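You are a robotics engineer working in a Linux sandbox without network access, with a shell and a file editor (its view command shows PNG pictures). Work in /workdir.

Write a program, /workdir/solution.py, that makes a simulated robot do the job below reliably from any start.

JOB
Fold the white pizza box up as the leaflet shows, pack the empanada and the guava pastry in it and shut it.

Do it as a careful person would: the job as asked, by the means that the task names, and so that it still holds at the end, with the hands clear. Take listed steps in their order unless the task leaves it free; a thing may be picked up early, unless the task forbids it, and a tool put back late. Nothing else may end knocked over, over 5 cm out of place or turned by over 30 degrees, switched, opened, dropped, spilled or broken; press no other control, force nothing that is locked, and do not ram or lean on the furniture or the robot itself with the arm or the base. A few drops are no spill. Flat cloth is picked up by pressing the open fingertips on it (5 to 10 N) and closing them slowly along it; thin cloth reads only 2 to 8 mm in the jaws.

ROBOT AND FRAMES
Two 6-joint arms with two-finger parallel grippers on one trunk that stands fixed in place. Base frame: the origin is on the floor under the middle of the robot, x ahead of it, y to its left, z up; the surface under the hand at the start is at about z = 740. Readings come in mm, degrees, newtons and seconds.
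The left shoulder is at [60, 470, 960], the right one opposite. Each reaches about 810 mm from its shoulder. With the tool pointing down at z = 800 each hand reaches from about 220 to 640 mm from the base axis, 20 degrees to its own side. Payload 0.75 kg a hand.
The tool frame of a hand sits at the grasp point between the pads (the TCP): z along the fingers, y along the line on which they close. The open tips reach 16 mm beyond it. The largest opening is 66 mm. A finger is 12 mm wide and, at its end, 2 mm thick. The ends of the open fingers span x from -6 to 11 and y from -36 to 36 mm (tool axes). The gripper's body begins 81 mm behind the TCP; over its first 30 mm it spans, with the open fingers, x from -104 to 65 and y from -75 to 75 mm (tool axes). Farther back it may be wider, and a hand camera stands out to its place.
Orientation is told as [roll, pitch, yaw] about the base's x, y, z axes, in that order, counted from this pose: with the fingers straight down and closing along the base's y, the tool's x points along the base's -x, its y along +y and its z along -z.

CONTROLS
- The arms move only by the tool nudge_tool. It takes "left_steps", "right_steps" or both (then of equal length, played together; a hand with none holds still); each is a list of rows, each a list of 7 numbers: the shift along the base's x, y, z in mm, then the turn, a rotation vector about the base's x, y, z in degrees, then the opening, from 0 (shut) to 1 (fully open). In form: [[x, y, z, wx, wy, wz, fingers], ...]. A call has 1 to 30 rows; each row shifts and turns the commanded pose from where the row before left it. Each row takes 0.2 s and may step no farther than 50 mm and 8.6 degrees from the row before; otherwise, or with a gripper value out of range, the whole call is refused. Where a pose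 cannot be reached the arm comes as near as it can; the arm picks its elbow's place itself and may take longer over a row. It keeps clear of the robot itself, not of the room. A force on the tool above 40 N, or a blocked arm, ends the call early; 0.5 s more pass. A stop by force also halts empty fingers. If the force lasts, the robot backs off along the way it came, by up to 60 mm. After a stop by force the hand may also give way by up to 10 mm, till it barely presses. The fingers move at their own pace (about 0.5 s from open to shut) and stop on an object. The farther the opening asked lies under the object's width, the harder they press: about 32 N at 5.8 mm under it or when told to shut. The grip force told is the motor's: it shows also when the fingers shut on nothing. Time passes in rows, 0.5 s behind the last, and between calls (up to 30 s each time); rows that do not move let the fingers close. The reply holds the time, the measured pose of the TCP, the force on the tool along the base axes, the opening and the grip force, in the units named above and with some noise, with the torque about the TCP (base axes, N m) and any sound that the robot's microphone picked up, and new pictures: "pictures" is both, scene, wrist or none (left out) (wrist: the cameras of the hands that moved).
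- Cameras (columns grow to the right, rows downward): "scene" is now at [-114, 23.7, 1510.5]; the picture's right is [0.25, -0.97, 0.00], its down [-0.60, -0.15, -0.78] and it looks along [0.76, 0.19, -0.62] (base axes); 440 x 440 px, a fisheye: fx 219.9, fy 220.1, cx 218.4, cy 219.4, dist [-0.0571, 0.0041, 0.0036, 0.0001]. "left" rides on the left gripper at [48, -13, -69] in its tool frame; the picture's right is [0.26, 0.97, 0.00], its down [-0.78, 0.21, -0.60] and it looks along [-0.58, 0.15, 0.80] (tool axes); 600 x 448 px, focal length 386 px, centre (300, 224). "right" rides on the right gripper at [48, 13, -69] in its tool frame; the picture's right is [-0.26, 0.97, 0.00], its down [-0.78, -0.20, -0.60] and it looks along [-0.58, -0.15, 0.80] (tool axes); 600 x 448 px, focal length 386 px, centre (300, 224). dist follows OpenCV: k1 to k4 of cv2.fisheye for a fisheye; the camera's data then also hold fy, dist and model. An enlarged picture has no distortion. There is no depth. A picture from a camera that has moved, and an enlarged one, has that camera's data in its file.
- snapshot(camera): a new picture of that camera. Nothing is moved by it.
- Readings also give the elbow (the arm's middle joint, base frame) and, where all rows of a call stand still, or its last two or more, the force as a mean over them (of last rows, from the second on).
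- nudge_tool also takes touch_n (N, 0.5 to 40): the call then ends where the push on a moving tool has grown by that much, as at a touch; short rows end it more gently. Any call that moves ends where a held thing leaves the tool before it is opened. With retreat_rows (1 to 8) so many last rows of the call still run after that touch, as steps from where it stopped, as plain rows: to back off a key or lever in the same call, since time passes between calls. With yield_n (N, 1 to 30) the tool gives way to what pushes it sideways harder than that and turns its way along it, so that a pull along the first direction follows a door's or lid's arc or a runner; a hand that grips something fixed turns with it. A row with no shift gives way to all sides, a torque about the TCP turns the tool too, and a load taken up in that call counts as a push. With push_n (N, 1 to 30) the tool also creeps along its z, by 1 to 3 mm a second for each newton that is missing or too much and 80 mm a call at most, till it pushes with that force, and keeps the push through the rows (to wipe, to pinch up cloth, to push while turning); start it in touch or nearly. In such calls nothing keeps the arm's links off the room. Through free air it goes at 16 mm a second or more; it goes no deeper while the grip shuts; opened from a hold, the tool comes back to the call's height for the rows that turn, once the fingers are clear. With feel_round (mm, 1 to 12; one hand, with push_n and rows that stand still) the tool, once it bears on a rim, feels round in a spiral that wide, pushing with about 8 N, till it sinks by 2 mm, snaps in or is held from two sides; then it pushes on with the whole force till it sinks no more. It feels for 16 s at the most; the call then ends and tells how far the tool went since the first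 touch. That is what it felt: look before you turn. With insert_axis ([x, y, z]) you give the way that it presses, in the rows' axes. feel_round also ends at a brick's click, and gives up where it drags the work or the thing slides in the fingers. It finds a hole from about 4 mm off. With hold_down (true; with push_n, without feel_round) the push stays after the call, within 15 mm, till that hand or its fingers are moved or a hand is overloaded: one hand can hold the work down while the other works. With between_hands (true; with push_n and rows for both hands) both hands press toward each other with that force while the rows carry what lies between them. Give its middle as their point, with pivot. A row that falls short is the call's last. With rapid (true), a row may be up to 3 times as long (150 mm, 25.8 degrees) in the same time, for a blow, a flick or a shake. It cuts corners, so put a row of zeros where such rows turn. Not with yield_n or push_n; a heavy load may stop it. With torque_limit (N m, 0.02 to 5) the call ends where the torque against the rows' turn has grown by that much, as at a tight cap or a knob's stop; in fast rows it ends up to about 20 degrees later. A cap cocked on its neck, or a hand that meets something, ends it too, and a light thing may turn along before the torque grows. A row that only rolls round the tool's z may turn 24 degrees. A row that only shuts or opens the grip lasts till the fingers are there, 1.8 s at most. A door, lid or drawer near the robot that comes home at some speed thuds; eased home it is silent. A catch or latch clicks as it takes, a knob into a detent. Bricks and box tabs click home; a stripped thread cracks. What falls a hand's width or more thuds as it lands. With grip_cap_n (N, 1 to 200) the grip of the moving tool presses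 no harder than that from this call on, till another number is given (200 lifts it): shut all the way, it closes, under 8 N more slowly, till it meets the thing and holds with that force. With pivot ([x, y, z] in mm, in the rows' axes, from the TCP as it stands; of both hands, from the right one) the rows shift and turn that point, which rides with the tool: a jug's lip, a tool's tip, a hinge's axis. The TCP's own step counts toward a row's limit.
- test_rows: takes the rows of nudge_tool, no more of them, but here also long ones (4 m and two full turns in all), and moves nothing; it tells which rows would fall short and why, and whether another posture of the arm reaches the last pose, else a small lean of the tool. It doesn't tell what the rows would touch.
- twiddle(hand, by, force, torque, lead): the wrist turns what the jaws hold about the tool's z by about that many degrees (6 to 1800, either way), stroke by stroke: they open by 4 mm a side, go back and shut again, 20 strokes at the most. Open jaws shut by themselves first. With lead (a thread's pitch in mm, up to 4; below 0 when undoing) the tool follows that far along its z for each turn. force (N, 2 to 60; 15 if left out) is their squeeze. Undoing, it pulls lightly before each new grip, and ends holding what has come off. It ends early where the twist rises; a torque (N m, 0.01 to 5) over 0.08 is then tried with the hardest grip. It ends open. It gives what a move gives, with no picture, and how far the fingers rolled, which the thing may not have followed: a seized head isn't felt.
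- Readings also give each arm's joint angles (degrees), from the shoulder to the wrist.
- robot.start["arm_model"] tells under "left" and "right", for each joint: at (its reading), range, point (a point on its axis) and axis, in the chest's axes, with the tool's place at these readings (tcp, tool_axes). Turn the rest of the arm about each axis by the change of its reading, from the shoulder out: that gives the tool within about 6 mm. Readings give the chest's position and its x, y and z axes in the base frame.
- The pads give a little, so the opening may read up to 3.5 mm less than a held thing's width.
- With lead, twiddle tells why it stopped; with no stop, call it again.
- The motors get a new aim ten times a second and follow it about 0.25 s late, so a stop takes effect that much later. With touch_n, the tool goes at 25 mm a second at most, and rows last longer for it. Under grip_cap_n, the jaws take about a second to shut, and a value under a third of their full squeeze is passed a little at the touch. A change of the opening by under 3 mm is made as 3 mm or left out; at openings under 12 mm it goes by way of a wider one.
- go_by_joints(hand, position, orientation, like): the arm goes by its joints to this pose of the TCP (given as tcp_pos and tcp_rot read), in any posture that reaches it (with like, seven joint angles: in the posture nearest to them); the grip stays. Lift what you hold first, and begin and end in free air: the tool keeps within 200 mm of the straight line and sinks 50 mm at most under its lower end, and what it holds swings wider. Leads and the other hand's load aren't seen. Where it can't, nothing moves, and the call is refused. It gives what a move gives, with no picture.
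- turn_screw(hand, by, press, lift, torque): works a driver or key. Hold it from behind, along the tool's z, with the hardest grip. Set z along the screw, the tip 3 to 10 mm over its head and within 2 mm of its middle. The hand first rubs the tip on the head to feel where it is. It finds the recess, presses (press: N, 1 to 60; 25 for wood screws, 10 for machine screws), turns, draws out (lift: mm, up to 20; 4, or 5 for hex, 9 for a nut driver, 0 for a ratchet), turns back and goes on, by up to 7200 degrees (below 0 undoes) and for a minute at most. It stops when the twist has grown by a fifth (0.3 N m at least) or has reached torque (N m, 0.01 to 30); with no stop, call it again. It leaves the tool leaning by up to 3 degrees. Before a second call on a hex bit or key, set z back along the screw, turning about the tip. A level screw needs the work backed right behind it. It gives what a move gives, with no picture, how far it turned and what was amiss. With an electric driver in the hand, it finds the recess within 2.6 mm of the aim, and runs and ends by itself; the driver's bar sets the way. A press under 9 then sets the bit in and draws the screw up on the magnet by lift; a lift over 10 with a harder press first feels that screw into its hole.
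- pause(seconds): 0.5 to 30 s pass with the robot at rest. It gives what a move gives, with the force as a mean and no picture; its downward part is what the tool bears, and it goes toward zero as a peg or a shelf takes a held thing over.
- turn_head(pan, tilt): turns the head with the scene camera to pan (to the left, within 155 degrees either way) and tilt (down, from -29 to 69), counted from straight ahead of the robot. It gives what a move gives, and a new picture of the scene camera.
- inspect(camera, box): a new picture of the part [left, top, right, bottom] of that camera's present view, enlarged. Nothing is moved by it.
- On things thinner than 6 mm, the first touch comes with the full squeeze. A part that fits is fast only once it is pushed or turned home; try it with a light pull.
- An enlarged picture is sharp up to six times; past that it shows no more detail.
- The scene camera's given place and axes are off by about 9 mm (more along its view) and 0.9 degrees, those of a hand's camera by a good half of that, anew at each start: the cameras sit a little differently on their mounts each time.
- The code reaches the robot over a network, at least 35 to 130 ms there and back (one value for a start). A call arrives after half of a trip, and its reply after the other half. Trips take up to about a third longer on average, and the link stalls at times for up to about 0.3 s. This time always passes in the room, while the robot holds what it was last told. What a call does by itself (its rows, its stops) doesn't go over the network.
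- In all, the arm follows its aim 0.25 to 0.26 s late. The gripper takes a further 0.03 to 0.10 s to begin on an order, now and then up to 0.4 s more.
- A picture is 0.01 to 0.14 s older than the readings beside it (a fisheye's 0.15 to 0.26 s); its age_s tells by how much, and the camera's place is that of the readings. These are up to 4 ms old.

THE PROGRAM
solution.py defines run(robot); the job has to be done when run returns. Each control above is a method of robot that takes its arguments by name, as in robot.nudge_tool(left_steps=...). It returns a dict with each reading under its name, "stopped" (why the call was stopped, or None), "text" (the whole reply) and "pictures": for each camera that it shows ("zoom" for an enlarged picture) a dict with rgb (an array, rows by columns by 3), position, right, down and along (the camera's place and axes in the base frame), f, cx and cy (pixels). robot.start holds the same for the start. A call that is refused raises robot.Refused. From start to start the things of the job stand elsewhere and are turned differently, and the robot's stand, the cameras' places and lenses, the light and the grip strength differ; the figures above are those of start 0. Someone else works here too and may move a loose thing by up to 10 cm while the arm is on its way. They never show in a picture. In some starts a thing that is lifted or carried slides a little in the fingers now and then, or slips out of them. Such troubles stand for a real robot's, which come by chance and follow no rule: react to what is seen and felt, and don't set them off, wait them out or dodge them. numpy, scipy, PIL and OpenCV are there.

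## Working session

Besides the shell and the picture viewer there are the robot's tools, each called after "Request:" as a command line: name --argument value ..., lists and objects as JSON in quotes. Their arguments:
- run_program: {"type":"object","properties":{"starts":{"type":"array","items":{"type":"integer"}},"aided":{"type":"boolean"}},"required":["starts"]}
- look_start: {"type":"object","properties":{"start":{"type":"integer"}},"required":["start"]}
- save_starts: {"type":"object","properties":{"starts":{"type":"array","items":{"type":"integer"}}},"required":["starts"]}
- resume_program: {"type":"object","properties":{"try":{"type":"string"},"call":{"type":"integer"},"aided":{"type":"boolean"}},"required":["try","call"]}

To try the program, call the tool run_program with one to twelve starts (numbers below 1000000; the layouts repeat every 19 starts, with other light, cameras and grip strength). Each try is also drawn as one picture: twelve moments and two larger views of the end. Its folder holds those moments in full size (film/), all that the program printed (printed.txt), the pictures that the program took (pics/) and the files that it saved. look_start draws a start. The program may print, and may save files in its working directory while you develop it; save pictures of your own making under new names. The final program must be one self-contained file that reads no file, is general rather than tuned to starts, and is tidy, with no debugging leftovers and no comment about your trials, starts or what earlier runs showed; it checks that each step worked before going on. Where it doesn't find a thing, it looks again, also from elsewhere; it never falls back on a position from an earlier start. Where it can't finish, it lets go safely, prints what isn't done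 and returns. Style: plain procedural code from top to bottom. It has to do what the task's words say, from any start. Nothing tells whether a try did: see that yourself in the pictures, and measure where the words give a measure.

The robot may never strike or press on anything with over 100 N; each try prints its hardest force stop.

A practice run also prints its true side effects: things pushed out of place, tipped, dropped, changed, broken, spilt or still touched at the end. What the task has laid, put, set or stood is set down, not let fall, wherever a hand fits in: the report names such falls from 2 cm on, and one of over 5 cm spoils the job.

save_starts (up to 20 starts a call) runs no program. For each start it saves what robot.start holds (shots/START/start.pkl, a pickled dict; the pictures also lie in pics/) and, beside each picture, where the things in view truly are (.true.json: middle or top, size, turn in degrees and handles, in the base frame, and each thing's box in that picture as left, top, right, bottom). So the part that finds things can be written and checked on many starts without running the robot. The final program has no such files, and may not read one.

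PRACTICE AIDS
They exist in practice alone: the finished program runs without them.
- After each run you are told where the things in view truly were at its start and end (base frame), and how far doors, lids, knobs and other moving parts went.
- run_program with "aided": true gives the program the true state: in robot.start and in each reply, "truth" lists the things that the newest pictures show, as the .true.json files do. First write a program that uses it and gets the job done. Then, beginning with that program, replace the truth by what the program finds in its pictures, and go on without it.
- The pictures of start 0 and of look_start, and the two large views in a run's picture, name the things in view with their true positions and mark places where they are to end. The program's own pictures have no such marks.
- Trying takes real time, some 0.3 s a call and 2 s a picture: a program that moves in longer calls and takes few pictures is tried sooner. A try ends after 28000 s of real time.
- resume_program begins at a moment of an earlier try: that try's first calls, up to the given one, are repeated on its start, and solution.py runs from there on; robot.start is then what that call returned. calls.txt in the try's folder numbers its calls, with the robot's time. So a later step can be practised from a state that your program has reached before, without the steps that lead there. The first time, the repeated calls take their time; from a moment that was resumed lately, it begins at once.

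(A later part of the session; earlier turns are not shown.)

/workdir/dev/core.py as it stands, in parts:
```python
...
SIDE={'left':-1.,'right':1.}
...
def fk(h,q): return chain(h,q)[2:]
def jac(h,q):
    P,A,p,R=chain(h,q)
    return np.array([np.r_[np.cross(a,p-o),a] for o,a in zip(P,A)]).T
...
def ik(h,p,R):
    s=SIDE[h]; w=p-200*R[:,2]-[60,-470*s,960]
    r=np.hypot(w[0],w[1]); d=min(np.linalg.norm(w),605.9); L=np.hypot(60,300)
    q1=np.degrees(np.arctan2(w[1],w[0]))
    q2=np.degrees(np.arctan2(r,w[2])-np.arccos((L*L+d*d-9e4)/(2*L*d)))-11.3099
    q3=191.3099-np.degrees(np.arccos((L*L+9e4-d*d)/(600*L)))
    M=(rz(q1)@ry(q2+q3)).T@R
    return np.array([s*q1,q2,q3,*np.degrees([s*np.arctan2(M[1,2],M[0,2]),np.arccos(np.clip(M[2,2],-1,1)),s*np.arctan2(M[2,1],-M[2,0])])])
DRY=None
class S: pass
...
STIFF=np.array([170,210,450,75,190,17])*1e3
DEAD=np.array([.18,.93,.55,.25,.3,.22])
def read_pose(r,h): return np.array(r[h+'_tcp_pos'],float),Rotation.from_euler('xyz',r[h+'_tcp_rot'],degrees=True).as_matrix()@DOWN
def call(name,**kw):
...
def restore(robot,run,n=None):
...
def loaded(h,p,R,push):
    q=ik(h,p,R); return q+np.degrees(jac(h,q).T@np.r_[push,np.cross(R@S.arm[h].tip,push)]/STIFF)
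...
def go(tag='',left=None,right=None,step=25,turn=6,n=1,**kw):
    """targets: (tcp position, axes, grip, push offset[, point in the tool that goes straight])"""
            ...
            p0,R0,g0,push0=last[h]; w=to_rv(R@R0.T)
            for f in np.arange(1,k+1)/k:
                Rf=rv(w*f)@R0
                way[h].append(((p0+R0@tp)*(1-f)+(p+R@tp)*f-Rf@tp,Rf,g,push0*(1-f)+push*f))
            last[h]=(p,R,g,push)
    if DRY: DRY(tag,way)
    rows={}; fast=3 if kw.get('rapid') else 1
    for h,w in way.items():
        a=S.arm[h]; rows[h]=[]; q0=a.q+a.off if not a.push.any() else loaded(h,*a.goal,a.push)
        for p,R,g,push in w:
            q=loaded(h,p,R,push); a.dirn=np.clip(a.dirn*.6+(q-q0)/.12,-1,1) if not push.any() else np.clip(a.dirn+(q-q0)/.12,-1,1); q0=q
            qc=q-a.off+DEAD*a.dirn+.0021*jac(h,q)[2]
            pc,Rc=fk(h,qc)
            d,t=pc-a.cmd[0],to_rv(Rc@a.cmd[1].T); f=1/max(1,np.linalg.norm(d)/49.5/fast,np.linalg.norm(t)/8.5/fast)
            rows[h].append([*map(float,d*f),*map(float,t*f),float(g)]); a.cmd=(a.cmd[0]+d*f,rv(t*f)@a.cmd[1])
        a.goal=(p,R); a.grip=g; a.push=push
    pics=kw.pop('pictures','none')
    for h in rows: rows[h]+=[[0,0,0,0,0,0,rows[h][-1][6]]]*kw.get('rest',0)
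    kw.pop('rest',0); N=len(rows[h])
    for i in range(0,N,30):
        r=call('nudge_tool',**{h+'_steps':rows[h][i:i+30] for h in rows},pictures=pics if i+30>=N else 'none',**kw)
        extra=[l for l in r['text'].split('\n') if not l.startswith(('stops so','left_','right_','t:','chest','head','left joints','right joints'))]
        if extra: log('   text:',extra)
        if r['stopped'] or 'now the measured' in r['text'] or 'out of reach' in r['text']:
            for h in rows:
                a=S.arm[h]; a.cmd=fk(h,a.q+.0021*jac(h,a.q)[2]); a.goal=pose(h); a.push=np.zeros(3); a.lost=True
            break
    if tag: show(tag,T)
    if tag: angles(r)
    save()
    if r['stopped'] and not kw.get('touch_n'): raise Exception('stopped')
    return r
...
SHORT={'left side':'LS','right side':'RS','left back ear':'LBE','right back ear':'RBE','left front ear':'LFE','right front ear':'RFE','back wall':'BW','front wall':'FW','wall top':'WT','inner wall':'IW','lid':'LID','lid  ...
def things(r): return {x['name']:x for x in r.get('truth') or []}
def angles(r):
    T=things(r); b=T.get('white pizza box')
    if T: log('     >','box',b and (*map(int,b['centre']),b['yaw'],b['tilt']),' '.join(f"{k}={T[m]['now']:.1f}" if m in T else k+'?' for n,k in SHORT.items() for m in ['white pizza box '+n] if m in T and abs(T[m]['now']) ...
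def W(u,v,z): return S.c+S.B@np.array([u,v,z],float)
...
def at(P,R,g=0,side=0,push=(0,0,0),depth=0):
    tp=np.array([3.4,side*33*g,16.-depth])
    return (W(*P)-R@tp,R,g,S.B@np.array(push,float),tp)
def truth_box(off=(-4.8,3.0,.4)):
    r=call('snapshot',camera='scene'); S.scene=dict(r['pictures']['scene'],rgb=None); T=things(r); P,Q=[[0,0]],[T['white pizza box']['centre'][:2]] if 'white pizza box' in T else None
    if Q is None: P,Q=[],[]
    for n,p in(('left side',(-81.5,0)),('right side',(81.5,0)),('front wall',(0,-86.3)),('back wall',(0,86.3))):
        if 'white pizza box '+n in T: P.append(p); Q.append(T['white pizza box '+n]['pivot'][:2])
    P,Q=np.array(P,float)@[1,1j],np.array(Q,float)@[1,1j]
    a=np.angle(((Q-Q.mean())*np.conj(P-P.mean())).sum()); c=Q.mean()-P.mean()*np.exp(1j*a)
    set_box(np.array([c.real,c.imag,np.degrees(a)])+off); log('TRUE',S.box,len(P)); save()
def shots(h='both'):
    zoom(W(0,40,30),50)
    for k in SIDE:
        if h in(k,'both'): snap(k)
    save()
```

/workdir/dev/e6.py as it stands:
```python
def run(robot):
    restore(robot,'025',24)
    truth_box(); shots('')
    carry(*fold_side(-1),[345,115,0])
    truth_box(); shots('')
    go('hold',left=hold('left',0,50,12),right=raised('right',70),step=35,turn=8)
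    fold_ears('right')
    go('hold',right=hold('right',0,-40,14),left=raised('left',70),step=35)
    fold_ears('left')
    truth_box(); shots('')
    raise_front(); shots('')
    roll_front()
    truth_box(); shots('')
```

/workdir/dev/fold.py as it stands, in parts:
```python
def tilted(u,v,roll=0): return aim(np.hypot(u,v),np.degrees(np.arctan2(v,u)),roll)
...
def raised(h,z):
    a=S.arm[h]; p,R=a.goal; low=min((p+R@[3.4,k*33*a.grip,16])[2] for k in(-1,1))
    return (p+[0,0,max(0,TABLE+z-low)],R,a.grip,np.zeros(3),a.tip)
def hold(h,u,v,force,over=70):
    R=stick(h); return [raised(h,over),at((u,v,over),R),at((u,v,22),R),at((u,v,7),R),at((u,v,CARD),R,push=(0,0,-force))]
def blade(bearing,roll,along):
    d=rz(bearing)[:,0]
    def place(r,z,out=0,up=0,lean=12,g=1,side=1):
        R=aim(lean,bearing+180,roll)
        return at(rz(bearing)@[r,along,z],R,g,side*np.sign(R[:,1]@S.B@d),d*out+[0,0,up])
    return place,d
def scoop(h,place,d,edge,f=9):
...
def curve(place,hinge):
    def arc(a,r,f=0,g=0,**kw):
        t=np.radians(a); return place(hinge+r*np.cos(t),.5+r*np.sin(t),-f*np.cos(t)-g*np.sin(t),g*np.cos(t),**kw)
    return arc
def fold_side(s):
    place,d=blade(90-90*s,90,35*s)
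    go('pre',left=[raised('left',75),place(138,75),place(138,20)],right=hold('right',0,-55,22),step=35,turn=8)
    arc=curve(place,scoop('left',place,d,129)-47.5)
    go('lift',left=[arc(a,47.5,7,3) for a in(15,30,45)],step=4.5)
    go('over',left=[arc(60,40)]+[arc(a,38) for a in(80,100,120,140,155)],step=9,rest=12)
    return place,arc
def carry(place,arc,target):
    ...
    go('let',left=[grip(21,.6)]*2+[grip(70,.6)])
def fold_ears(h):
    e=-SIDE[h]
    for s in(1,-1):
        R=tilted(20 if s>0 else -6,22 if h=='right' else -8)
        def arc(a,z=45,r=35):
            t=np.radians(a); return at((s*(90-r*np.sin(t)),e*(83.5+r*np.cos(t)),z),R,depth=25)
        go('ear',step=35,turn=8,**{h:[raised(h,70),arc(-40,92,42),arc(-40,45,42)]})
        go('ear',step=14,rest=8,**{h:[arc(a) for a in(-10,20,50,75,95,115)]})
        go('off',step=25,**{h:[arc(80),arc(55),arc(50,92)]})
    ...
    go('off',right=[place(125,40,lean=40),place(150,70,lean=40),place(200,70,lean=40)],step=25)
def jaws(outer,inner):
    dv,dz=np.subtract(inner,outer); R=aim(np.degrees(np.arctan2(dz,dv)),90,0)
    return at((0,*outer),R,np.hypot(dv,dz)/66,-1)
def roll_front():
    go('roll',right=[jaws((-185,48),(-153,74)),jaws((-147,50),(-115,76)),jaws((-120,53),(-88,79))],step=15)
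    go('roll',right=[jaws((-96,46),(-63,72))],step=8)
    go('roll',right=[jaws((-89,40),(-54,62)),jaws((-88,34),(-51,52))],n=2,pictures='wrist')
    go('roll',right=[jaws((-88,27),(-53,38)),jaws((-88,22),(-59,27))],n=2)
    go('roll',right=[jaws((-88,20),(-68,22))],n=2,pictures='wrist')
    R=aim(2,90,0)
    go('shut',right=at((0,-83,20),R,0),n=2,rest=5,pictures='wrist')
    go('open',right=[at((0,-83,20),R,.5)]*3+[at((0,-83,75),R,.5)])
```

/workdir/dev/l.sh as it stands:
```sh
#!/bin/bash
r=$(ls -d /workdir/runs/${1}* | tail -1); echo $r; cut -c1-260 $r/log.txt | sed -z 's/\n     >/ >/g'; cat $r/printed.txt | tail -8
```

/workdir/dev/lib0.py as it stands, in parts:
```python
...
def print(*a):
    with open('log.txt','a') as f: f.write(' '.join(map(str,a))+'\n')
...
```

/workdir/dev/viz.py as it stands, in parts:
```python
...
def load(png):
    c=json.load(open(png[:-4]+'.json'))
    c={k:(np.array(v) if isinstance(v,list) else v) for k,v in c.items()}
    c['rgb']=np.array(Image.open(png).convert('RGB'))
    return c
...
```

View /workdir/pics/m.png

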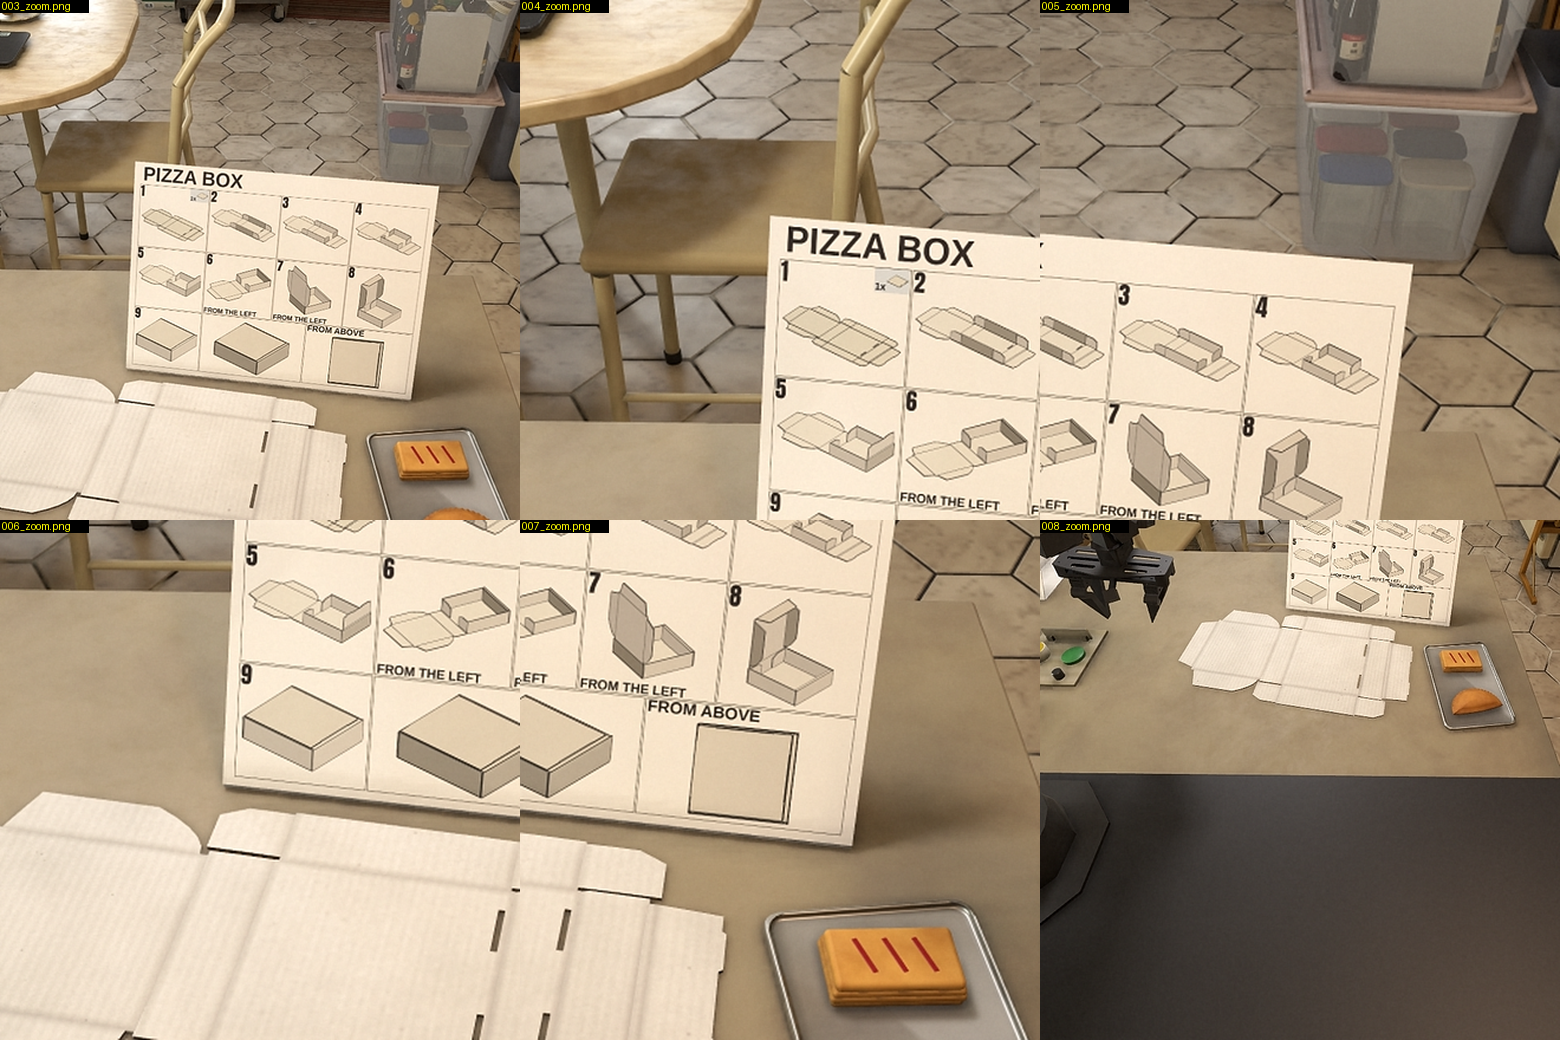

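View /workdir/runs/026_start9/pics/103_zoom.png

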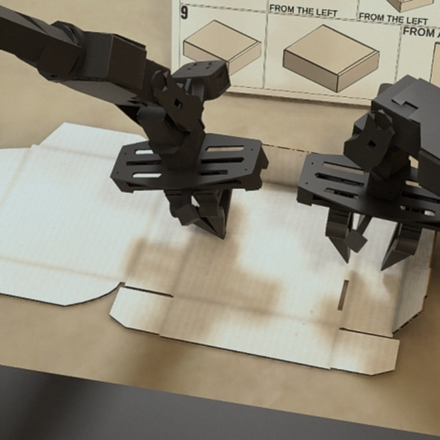

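```bash
cd /workdir/dev; cat a12.py; python3 a12.py 024 025 026 | tail -70; python3 - <<'E'
import json,glob
f=sorted(glob.glob('/workdir/shots/9/pics/*scene*.true.json')+glob.glob('/workdir/shots/9/*scene*.true.json'))
print(f)
T=json.load(open(f[0]))
for t in (T if isinstance(T,list) else T.values()):
    print(str(t)[:420])
E
```

```text
import pickle,glob,numpy as np,sys
exec(open('/workdir/dev/core.py').read())
np.set_printoptions(precision=2,suppress=True,linewidth=200)
rows=[]
for run in sys.argv[1:]:
    last={}
    for f in sorted(glob.glob(f'/workdir/runs/{run}_*/st_*.pkl'),key=lambda f:int(f.split('_')[-1][:-4])):
        st=pickle.load(open(f,'rb'))
        for h,a in st['arm'].items():
            if h in last and np.allclose(last[h],a['cmd'][0]): continue
            last[h]=a['cmd'][0]
            if a['push'].any() or a.get('lost'): continue
            q=a['q']; qc=ik(h,*a['cmd']); J=jac(h,q)
            e=q+a['off']-ik(h,*a['goal'])
            if abs(e).max()>2.5 : continue
            rows.append((h,qc-q,a['dirn'],J[2],e,run,st['n']))
for j in range(6):
  for h in SIDE:
    d=[(r[1][j],r[2][j],r[3][j],r[4][j]) for r in rows if abs(r[2][j])>.95 and r[0]==h]; d=np.array(d)
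    A=np.c_[d[:,1],d[:,2],d[:,1]*abs(d[:,2])/400] if j in(1,) else np.c_[d[:,1],d[:,2]] if j in(2,4,3) else d[:,1:2]
    x=np.linalg.lstsq(A,d[:,0],rcond=None)[0]
    print(j,h,len(d),np.round(x,4),'rms',np.std(d[:,0]-A@x).round(2),'now',np.sqrt(np.mean(d[:,3]**2)).round(2),'err+',np.median(d[d[:,1]>0,3]).round(2),'err-',np.median(d[d[:,1]<0,3]).round(2))
for r in rows[-45:]: print(r[5],r[6],r[0][0],'dirn',r[2],'e',r[4],'Jz %.0f'%r[3][1])
0 left 11 [0.18] rms 0.15 now 0.16 err+ -0.06 err- -0.07
0 right 9 [0.38] rms 0.71 now 0.76 err+ 0.01 err- -0.21
1 left 15 [0.63 0.   0.41] rms 0.22 now 0.41 err+ 0.25 err- 0.54
1 right 12 [-0.41  0.    1.16] rms 0.1 now 0.39 err+ -0.09 err- 0.57
2 left 14 [0.5 0. ] rms 0.2 now 0.34 err+ -0.13 err- -0.3
2 right 11 [0.25 0.  ] rms 0.45 now 0.68 err+ 0.22 err- -0.46
3 left 10 [0.18 0.  ] rms 0.12 now 0.15 err+ -0.03 err- -0.05
3 right 12 [0.27 0.  ] rms 0.38 now 0.39 err+ 0.16 err- -0.02
4 left 14 [ 0.37 -0.  ] rms 0.21 now 0.24 err+ -0.24 err- 0.02
4 right 12 [0.16 0.  ] rms 0.37 now 0.43 err+ 0.14 err- -0.2
5 left 11 [0.21] rms 0.23 now 0.24 err+ -0.09 err- -0.07
5 right 11 [0.1] rms 0.23 now 0.26 err+ 0.14 err- -0.27
024 12 l dirn [ 0.22  0.6   0.6   0.6  -0.6  -0.6 ] e [-0.04  0.42 -0.49  0.2   0.41 -0.26] Jz -503
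024 19 l dirn [ 1.    1.    1.    1.   -1.    0.77] e [-0.41 -0.3  -0.59 -0.05  0.03  0.09] Jz -431
024 20 l dirn [-0.6 -1.  -1.  -1.   1.   1. ] e [ 0.08  0.65 -0.17 -0.3  -0.08 -0.09] Jz -454
025 20 l dirn [-1.  1. -1. -1.  1. -1.] e [-0.1   0.25 -0.39 -0.02  0.32  0.03] Jz -485
025 20 r dirn [ 0.03 -0.13 -0.13  0.13  0.13 -0.13] e [-0.    0.31  0.04  0.39 -0.27 -0.37] Jz -626
025 22 l dirn [ 0.6 -0.6  0.6 -0.6 -0.6  0.6] e [-0.02  0.94 -0.59  0.09  0.41 -0.32] Jz -461
025 23 l dirn [-0.57  1.   -0.37 -0.55 -0.44 -0.61] e [ 0.11  0.3  -0.14 -0.36 -0.12  0.1 ] Jz -512
025 24 l dirn [-1.   -1.   -1.   -0.44  1.    0.31] e [-0.08  0.61 -0.17 -0.04 -0.26  0.04] Jz -514
026 25 l dirn [-1.   -1.   -1.   -0.44  1.    0.31] e [-0.08  0.61 -0.17 -0.04 -0.26  0.04] Jz -514
026 25 r dirn [ 0.03 -0.13 -0.13  0.13  0.13 -0.13] e [-0.01  0.18  0.13  0.36 -0.45 -0.39] Jz -627
026 27 l dirn [ 0.13  0.36  0.36 -0.36 -0.36  0.36] e [-0.05 -0.06 -0.23 -0.13  0.32 -0.05] Jz -368
026 34 l dirn [-1.  1. -1. -1. -1. -1.] e [-0.01  0.3  -0.51  0.03 -0.24 -0.07] Jz -436
026 35 l dirn [ 1.  1.  1. -1. -1.  1.] e [-0.06  0.64  0.07 -0.08 -0.21 -0.18] Jz -381
026 37 l dirn [-0.6  0.6 -0.6  0.6  0.6 -0.6] e [-0.09  0.06 -0.37  0.28  0.23 -0.46] Jz -391
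026 37 r dirn [-0.08 -0.6  -0.6  -0.6   0.6   0.6 ] e [-0.21  0.51  0.02 -0.08 -0.44  0.  ] Jz -654
026 38 l dirn [ 0.54  0.93  0.36 -0.72 -0.71  0.7 ] e [-0.04  0.29  0.05 -0.2  -0.26  0.09] Jz -381
026 39 l dirn [ 1. -1. -1.  1.  1. -1.] e [ 0.1   0.36 -0.19 -0.1  -0.34  0.24] Jz -382
026 42 r dirn [ 0. -0. -0.  0.  0. -0.] e [-0.05  0.27 -0.14  0.24 -0.22 -0.17] Jz -654
026 43 r dirn [-0.36  1.    1.   -1.   -1.    0.95] e [-0.05 -0.39  0.22  0.14 -0.2  -0.25] Jz -679
026 44 r dirn [ 1.   1.  -1.   1.   1.  -0.6] e [-2.24 -0.22 -1.39 -1.17  1.27 -0.17] Jz -683
026 45 r dirn [-1. -1. -1.  1.  1. -1.] e [-0.35  1.   -1.32  0.41  0.34 -0.41] Jz -654
026 46 r dirn [ 0.36  1.    1.    1.   -1.   -1.  ] e [-0.02 -0.09  0.38  0.25 -0.22 -0.27] Jz -550
026 47 r dirn [ 1.  1. -1. -1.  1.  1.] e [ 0.05 -0.06 -0.42 -0.21  0.15  0.43] Jz -620
026 48 r dirn [-0.13 -1.    0.35 -1.    1.    1.  ] e [-0.16  0.47  0.07  0.08  0.03 -0.05] Jz -580
026 49 l dirn [-0.   -0.03 -0.03 -0.03  0.03  0.03] e [-0.01  0.89 -0.43 -0.25 -0.1   0.26] Jz -444
026 50 l dirn [-0.36  1.    1.   -0.91 -1.    0.98] e [-0.07  0.21 -0.33 -0.04  0.25 -0.05] Jz -522
026 51 l dirn [ 1.  1. -1. -1.  1.  1.] e [-0.22 -0.2  -0.49 -0.14 -0.46 -0.33] Jz -495
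026 52 l dirn [-1. -1. -1.  1.  1. -1.] e [-0.07  0.31 -0.22  0.3  -0.24 -0.36] Jz -478
026 53 l dirn [ 0.36  1.    1.    1.   -1.   -1.  ] e [-0.07  0.11  0.12 -0.01  0.02 -0.31] Jz -313
026 54 l dirn [ 1.   1.  -1.  -0.7  1.   1. ] e [ 0.18  0.28 -0.43 -0.35  0.18  0.42] Jz -391
026 55 l dirn [-1. -1. -1. -1.  1.  1.] e [-0.03  0.46 -0.4  -0.01  0.09 -0.09] Jz -364
026 58 r dirn [-0.13  0.36  0.36  0.36 -0.36 -0.36] e [-0.14 -0.14 -0.09  0.21  0.2  -0.27] Jz -563
026 65 r dirn [ 1.  1. -1. -1.  1.  1.] e [-0.1  -0.19 -0.17 -0.31  0.12  0.18] Jz -602
026 66 r dirn [ 1.  1. -1. -1.  1.  1.] e [ 0.06 -0.07 -0.5  -0.03  0.14 -0.01] Jz -641
026 67 r dirn [-1. -1.  1.  1. -1. -1.] e [-0.06  0.57 -0.5   0.07  0.07  0.27] Jz -542
026 69 r dirn [ 1.  1. -1. -1.  1.  1.] e [-0.02  0.02 -0.56 -0.01  0.4   0.17] Jz -604
026 70 r dirn [ 1.  1. -1. -1.  1.  1.] e [ 0.02 -0.05 -0.42 -0.09 -0.05  0.35] Jz -626
026 71 r dirn [ 1.  1. -1. -1.  1.  1.] e [ 0.01 -0.24  0.08  0.16 -0.42  0.11] Jz -639
['/workdir/shots/9/pics/000_scene.true.json']
0.0
[{'name': 'white pizza box', 'centre': [366.0, 150.0, 741.0], 'size': [163.0, 173.0, 3.0], 'yaw': -13.0, 'tilt': 0, 'foot_top_z': [740.0, 743.0], 'box': [146, 207, 194, 244]}, {'name': 'empanada', 'centre': [306.0, -184.0, 755.0], 'size': [110.0, 56.0, 22.0], 'yaw': -84.0, 'tilt': 0, 'foot_top_z': [744.0, 766.0], 'box': [242, 223, 267, 237]}, {'name': 'white pizza box inside', 'top': [367.0, 152.0, 743.0], 'size': [1
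```

```bash
cd /workdir; python3 - <<'E'
import json,glob
T=json.load(open('/workdir/shots/9/pics/000_scene.true.json'))
for k,v in T.items():
    if isinstance(v,list):
        for t in v: print({a:b for a,b in t.items() if a!='box'})
    else: print(k,v)
E
```

```text
time_s 0.0
{'name': 'white pizza box', 'centre': [366.0, 150.0, 741.0], 'size': [163.0, 173.0, 3.0], 'yaw': -13.0, 'tilt': 0, 'foot_top_z': [740.0, 743.0]}
{'name': 'empanada', 'centre': [306.0, -184.0, 755.0], 'size': [110.0, 56.0, 22.0], 'yaw': -84.0, 'tilt': 0, 'foot_top_z': [744.0, 766.0]}
{'name': 'white pizza box inside', 'top': [367.0, 152.0, 743.0], 'size': [136.0, 136.0], 'yaw': -13.0}
{'name': 'guava pastry', 'centre': [406.0, -183.0, 755.0], 'size': [90.0, 52.0, 23.0], 'yaw': -94.0, 'tilt': 0, 'foot_top_z': [744.0, 767.0]}
{'name': 'small baking sheet', 'centre': [356.0, -184.0, 744.0], 'size': [150.0, 220.0, 8.0], 'yaw': -90.0, 'tilt': 0, 'foot_top_z': [740.0, 748.0]}
{'name': 'white pizza box inner wall', 'centre': [330.0, -11.0, 741.0], 'handles': [[326.0, -26.0, 741.0]], 'moves': 'turns', 'axis': [-0.98, 0.22, 0.0], 'pivot': [335.0, 13.0, 741.0], 'now': 0.0, 'shut_open': [90.0, 0.0]}
{'name': 'white pizza box wall top', 'centre': [336.0, 16.0, 741.0], 'moves': 'turns', 'axis': [-0.98, 0.22, 0.0], 'pivot': [337.0, 19.0, 741.0], 'now': -0.0, 'shut_open': [90.0, 0.0]}
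{'name': 'white pizza box front wall', 'centre': [342.0, 42.0, 741.0], 'moves': 'turns', 'axis': [-0.98, 0.22, 0.0], 'pivot': [347.0, 66.0, 741.0], 'now': -0.0, 'shut_open': [90.0, 0.0]}
{'name': 'white pizza box right front ear', 'centre': [444.0, 17.0, 741.0], 'handles': [[435.0, -4.0, 741.0]], 'moves': 'turns', 'axis': [-0.98, 0.22, 0.0], 'pivot': [452.0, 46.0, 741.0], 'now': -0.0, 'shut_open': [90.0, 0.0]}
{'name': 'white pizza box left side', 'centre': [263.0, 174.0, 741.0], 'moves': 'turns', 'axis': [0.22, 0.98, 0.0], 'pivot': [287.0, 169.0, 741.0], 'now': 0.0, 'shut_open': [90.0, 0.0]}
{'name': 'white pizza box left front ear', 'centre': [239.0, 64.0, 741.0], 'handles': [[243.0, 40.0, 741.0]], 'moves': 'turns', 'axis': [-0.98, 0.22, 0.0], 'pivot': [244.0, 93.0, 741.0], 'now': -0.0, 'shut_open': [90.0, 0.0]}
{'name': 'white pizza box back wall', 'centre': [391.0, 258.0, 741.0], 'moves': 'turns', 'axis': [0.98, -0.22, 0.0], 'pivot': [386.0, 235.0, 741.0], 'now': -0.0, 'shut_open': [90.0, 0.0]}
{'name': 'white pizza box right side', 'centre': [469.0, 127.0, 741.0], 'moves': 'turns', 'axis': [-0.22, -0.98, 0.0], 'pivot': [446.0, 132.0, 741.0], 'now': 0.0, 'shut_open': [90.0, 0.0]}
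{'name': 'white pizza box left back ear', 'centre': [288.0, 281.0, 741.0], 'handles': [[302.0, 299.0, 741.0]], 'moves': 'turns', 'axis': [0.98, -0.22, 0.0], 'pivot': [281.0, 255.0, 741.0], 'now': 0.0, 'shut_open': [90.0, 0.0]}
{'name': 'white pizza box right back ear', 'centre': [494.0, 235.0, 741.0], 'handles': [[494.0, 255.0, 741.0]], 'moves': 'turns', 'axis': [0.98, -0.22, 0.0], 'pivot': [488.0, 208.0, 741.0], 'now': 0.0, 'shut_open': [90.0, 0.0]}
{'name': 'white pizza box lid', 'centre': [414.0, 361.0, 741.0], 'moves': 'turns', 'axis': [0.98, -0.22, 0.0], 'pivot': [396.0, 282.0, 741.0], 'now': 0.0, 'shut_open': [90.0, 0.0]}
```

```bash
cd /workdir/dev; python3 - <<'E'
s=open('core.py').read()
s=s.replace("DEAD=np.array([.18,.93,.55,.25,.3,.22])\n","""def lag(h,q,dirn):
    lever=jac(h,q)[2]
    return lever*[0,.00165,.0012,.002,.002,0]-[0,.5,0,0,0,0]+(abs(lever)*[0,.0011,0,0,0,0]+[.18,.63,.42,.25,.3,.22])*dirn
""")
s=s.replace("""q0=a.q+a.off if not a.push.any() else loaded(h,*a.goal,a.push)
        for p,R,g,push in w:
            q=loaded(h,p,R,push); a.dirn=np.clip(a.dirn*.6+(q-q0)/.12,-1,1) if not push.any() else np.clip(a.dirn+(q-q0)/.12,-1,1); q0=q
            qc=q-a.off+DEAD*a.dirn+.0021*jac(h,q)[2]
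""","""q0=a.q+a.off if not a.push.any() else ik(h,a.goal[0]+.2*a.push,a.goal[1])
        for p,R,g,push in w:
            q=ik(h,p+.2*push,R); a.dirn=np.clip(a.dirn*(1 if push.any() else .6)+(q-q0)/.12,-1,1); q0=q
            qc=loaded(h,p,R,push)-a.off+lag(h,q,a.dirn)
""")
s=s.replace("a.cmd=fk(h,a.q+.0021*jac(h,a.q)[2])","a.cmd=fk(h,a.q+lag(h,a.q,0))")
s=s.replace("""    T=things(r); b=T.get('white pizza box')
""","""    T=things(r); b=T.get('white pizza box'); S.ang=dict(getattr(S,'ang',{}),**{k:T['white pizza box '+n]['now'] for n,k in SHORT.items() if 'white pizza box '+n in T})
""").replace("abs(T[m]['now'])>.45","abs(T[m]['now'])>1.5").replace("{T[m]['now']:.1f}","{T[m]['now']:.0f}")
s+='''def need(k,lo):
    if not DRY and S.ang[k]<lo: shots(''); raise Exception(k+' failed')
'''
open('core.py','w').write(s)
s=open('fold.py').read()
a=s.index('def fold_ears'); b=s.index('def jaws')
s=s[:a]+'''def fold_ear(h,s):
    e=-SIDE[h]; o='left' if h=='right' else 'right'
    R=tilted(15 if s>0 else 0,22 if h=='right' else -8)
    def arc(a,z=45,r=35):
        t=np.radians(a); return at((s*(84-r*np.sin(t)),e*(83.5+r*np.cos(t)),z),R,depth=25)
    back=(62.6 if s>0 else -70)+(2.4 if o=='left' else 8)
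    go('ear',step=35,turn=8,**{h:[raised(h,70),arc(-45,95,46),arc(-45,45,46)],o:hold(o,back,-e*40,12 if o=='left' else 16)})
    go('ear',step=14,rest=10,**{h:[arc(a) for a in(-15,20,50,75,95,117)]})
    go('off',step=25,**{h:[arc(80),arc(50),arc(45,95)]})
def raise_front():
    place,d=blade(-90,0,0)
    go('pre',right=[raised('right',75),place(195,75),place(195,20)],left=hold('left',0,50,14),step=35,turn=8)
    arc=curve(place,scoop('right',place,d,186,6)-99.7)
    go('lift',right=[arc(5,99,4,2),arc(12,99,4,2,lean=16),arc(20,98,3,2,lean=22)],step=5)
    go('lift',right=[arc(32,97,2,2,lean=32),arc(45,94,1,1,lean=40)],step=8)
    go('up',right=[arc(60,80,lean=40),arc(75,60,lean=40),place(87,40,lean=40)],step=12,rest=8)
    go('off',right=[place(125,40,lean=40),place(165,55,lean=40),place(215,55,lean=40)],step=25)
'''+s[b:]
s=s.replace("go('roll',right=[jaws((-185,48),(-153,74)),","go('roll',right=[jaws((-205,34),(-173,60)),jaws((-175,42),(-143,68)),")
s=s.replace("    go('over',left=","    need('RS' if s>0 else 'LS',20)\n    go('over',left=")
open('fold.py','w').write(s)
open('e6.py','w').write('''def run(robot):
    restore(robot,'025',24)
    truth_box()
    carry(*fold_side(-1),[345,115,0])
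    truth_box()
    for h,s,k in(('right',1,'RFE'),('right',-1,'LFE'),('left',-1,'LBE'),('left',1,'RBE')):
        fold_ear(h,s); need(k,40)
    truth_box(); shots('')
    raise_front(); need('FW',30); shots('')
    roll_front()
    truth_box(); shots('')
''')
E
./mk.sh core.py see.py cal.py fold.py e6.py; python3 dry.py 515
```

```text
 33.8 ear     n12  gap 103  | l r431 pl27 st44 lo75 q[ 51  24 125  26  18  27] | r r506 pl2! st81 lo92 q[ 67  35 100  20  26  50]
 36.8 ear     n10  gap  66  | r r504 pl2! st145 lo92 q[62 45 79 17 38 51]
 43.0 ear     n9   gap 104  | l r335 pl5! st176 lo98 q[ 51  14 138  13  23  39] | r r494 pl19 st170 lo63 q[67 46 82  1 24 66]
 45.4 ear     n10  gap  61  | l r352 pl5! st148 lo98 q[ 48  23 120  10  31  39]
time 90.80000000000004
```

```bash
cd /workdir/dev; sed -i 's/tilted(15 if s>0 else 0,22/tilted(15 if s>0 else -5,22/' fold.py; ./mk.sh core.py see.py cal.py fold.py e6.py; python3 dry.py 515
```

```text
 33.8 ear     n12  gap 103  | l r431 pl27 st44 lo75 q[ 51  24 125  26  18  27] | r r506 pl6! st81 lo89 q[65 36 98 27 31 43]
time 90.80000000000004
```

Request:
resume_program --try "025_start9" --call 24 --aided true

```text
start 9: the program crashed; ended at 60 s after 9 calls; force stops 0; side effects: takeout is still touched; picture: runs/027_start9/film.png
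truly, at the start (base frame, mm): white pizza box middle [366.0, 150.0, 741.0], turned -13.0 degrees; empanada middle [306.0, -184.0, 755.0], turned -84.0 degrees; white pizza box inside top [367.0, 152.0, 743.0], turned -13.0 degrees; guava pastry middle [406.0, -183.0, 755.0], turned -94.0 degrees; small baking sheet middle [356.0, -184.0, 744.0], turned -90.0 degrees; white pizza box inner wall middle [330.0, -11.0, 741.0], turned to 0.0 degrees (shut 90.0, open 0.0); white pizza box wall top middle [336.0, 16.0, 741.0], turned to -0.0 degrees (shut 90.0, open 0.0); white pizza box front wall middle [342.0, 42.0, 741.0], turned to -0.0 degrees (shut 90.0, open 0.0); white pizza box right front ear middle [444.0, 17.0, 741.0], turned to -0.0 degrees (shut 90.0, open 0.0); white pizza box left side middle [263.0, 174.0, 741.0], turned to 0.0 degrees (shut 90.0, open 0.0); white pizza box left front ear middle [239.0, 64.0, 741.0], turned to -0.0 degrees (shut 90.0, open 0.0); white pizza box back wall middle [391.0, 258.0, 741.0], turned to -0.0 degrees (shut 90.0, open 0.0); white pizza box right side middle [469.0, 127.0, 741.0], turned to 0.0 degrees (shut 90.0, open 0.0); white pizza box left back ear middle [288.0, 281.0, 741.0], turned to 0.0 degrees (shut 90.0, open 0.0); white pizza box right back ear middle [494.0, 235.0, 741.0], turned to 0.0 degrees (shut 90.0, open 0.0); white pizza box lid middle [414.0, 361.0, 741.0], turned to 0.0 degrees (shut 90.0, open 0.0)
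truly, at the end (base frame, mm): white pizza box middle [409.0, 151.0, 741.0], turned -2.0 degrees; empanada middle [306.0, -184.0, 755.0], turned -84.0 degrees; white pizza box inside top [410.0, 153.0, 743.0], turned -2.0 degrees; guava pastry middle [406.0, -183.0, 755.0], turned -94.0 degrees; white pizza box front wall middle [406.0, 40.0, 742.0], turned to 0.1 degrees (shut 90.0, open 0.0); white pizza box left side middle [304.0, 154.0, 741.0], turned to 0.0 degrees (shut 90.0, open 0.0); white pizza box wall top middle [405.0, 13.0, 742.0], turned to 0.8 degrees (shut 90.0, open 0.0); white pizza box right front ear middle [494.0, 36.0, 765.0], turned to -0.8 degrees (shut 90.0, open 0.0); white pizza box inner wall middle [404.0, -14.0, 742.0], turned to -0.0 degrees (shut 90.0, open 0.0); white pizza box left back ear middle [308.0, 264.0, 742.0], turned to 0.3 degrees (shut 90.0, open 0.0); white pizza box right side middle [497.0, 148.0, 765.0], turned to 75.3 degrees (shut 90.0, open 0.0); white pizza box left front ear middle [300.0, 42.0, 742.0], turned to 0.0 degrees (shut 90.0, open 0.0); white pizza box back wall middle [413.0, 262.0, 741.0], turned to 0.0 degrees (shut 90.0, open 0.0); white pizza box right back ear middle [501.0, 258.0, 765.0], turned to -0.8 degrees (shut 90.0, open 0.0); white pizza box left lid wing middle [321.0, 373.0, 742.0], turned to 0.3 degrees (shut 90.0, open 0.0); white pizza box lid middle [416.0, 367.0, 741.0], turned to -0.0 degrees (shut 90.0, open 0.0)
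truly, parts that move: white pizza box inner wall turns from 90 (shut) to 0 (open) degrees: 0 at the start, 0 to 0 on the way, -0 at the end; white pizza box wall top turns from 90 (shut) to 0 (open) degrees: -0 at the start, -0 to 0.8 on the way, 0.8 at the end; white pizza box front wall turns from 90 (shut) to 0 (open) degrees: -0 at the start, -0 to 0.1 on the way, 0.1 at the end; white pizza box right front ear turns from 90 (shut) to 0 (open) degrees: -0 at the start, -0.8 to -0 on the way, -0.8 at the end; white pizza box left side turns from 90 (shut) to 0 (open) degrees: 0 at the start, 0 to 4.5 on the way, 0 at the end; white pizza box left front ear turns from 90 (shut) to 0 (open) degrees: -0 at the start, -0 to -0 on the way, 0 at the end; white pizza box back wall turns from 90 (shut) to 0 (open) degrees: -0 at the start, -0.1 to -0 on the way, 0 at the end; white pizza box right side turns from 90 (shut) to 0 (open) degrees: 0 at the start, 0 to 75.5 on the way, 75.3 at the end
Traceback (most recent call last):
  File "solution.py", line 400, in run
    carry(*fold_side(-1),[345,115,0])
           ~~~~~~~~~^^^^
  File "solution.py", line 355, in fold_side
    need('RS' if s>0 else 'LS',20)
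    ~~~~^^^^^^^^^^^^^^^^^^^^^^^^^^
  File "solution.py", line 168, in need
    if not DRY and S.ang[k]<lo: shots(''); raise Exception(k+' failed')
                                           ^^^^^^^^^^^^^^^^^^^^^^^^^^^^
Exception: LS failed
```

```bash
cd /workdir/dev; ./l.sh
```

```text
/workdir/runs/027_start9
TRUE [399.6 151.4   0.1] 5
26 pre l at -136.1,34.3,23.0 err 1.9,-0.7,3.0 F 0,1,4 w66 r339 
26 pre r at -1.0,-56.0,1.5 err -1.0,-1.0,-1.4 F -10,-16,25 w0 r566  > box (405, 150, 741, 0.0, 0) RS=75
27 land l at -138.0,36.0,0.8 err -0.0,1.0,0.3 F 2,0,14 w66 r337  > box (405, 150, 741, 0.0, 0) RS=75
28 push l at -129.5,36.6,1.0 err -0.5,1.6,0.5 F -14,7,11 w66 r343  > box (406, 150, 741, 0.0, 0) RS=75
29 tap l at -127.4,37.6,5.1 err 2.1,2.6,-0.9 F -4,-1,-10 w66 r343  > box (408, 151, 741, -1.0, 0) LS=4 RS=75
30 out l at -135.5,36.5,0.9 err -0.9,1.5,-0.1 F 0,-1,20 w66 r339  > box (408, 151, 741, -1.0, 0) RS=75
31 push l at -127.7,36.4,0.9 err 0.9,1.4,-0.1 F -8,2,5 w66 r344  > box (408, 151, 741, -1.0, 0) RS=75
32 lift l at -107.2,35.0,39.3 err 6.5,-0.0,5.2 F -1,1,-6 w66 r354  > box (409, 151, 741, -2.0, 0) RS=75 > box (409, 151, 741, -2.0, 0) RS=75
           ~~~~~~~~~^^^^
  File "solution.py", line 355, in fold_side
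    need('RS' if s>0 else 'LS',20)
    ~~~~^^^^^^^^^^^^^^^^^^^^^^^^^^
  File "solution.py", line 168, in need
    if not DRY and S.ang[k]<lo: shots(''); raise Exception(k+' failed')
                                           ^^^^^^^^^^^^^^^^^^^^^^^^^^^^
Exception: LS failed
```

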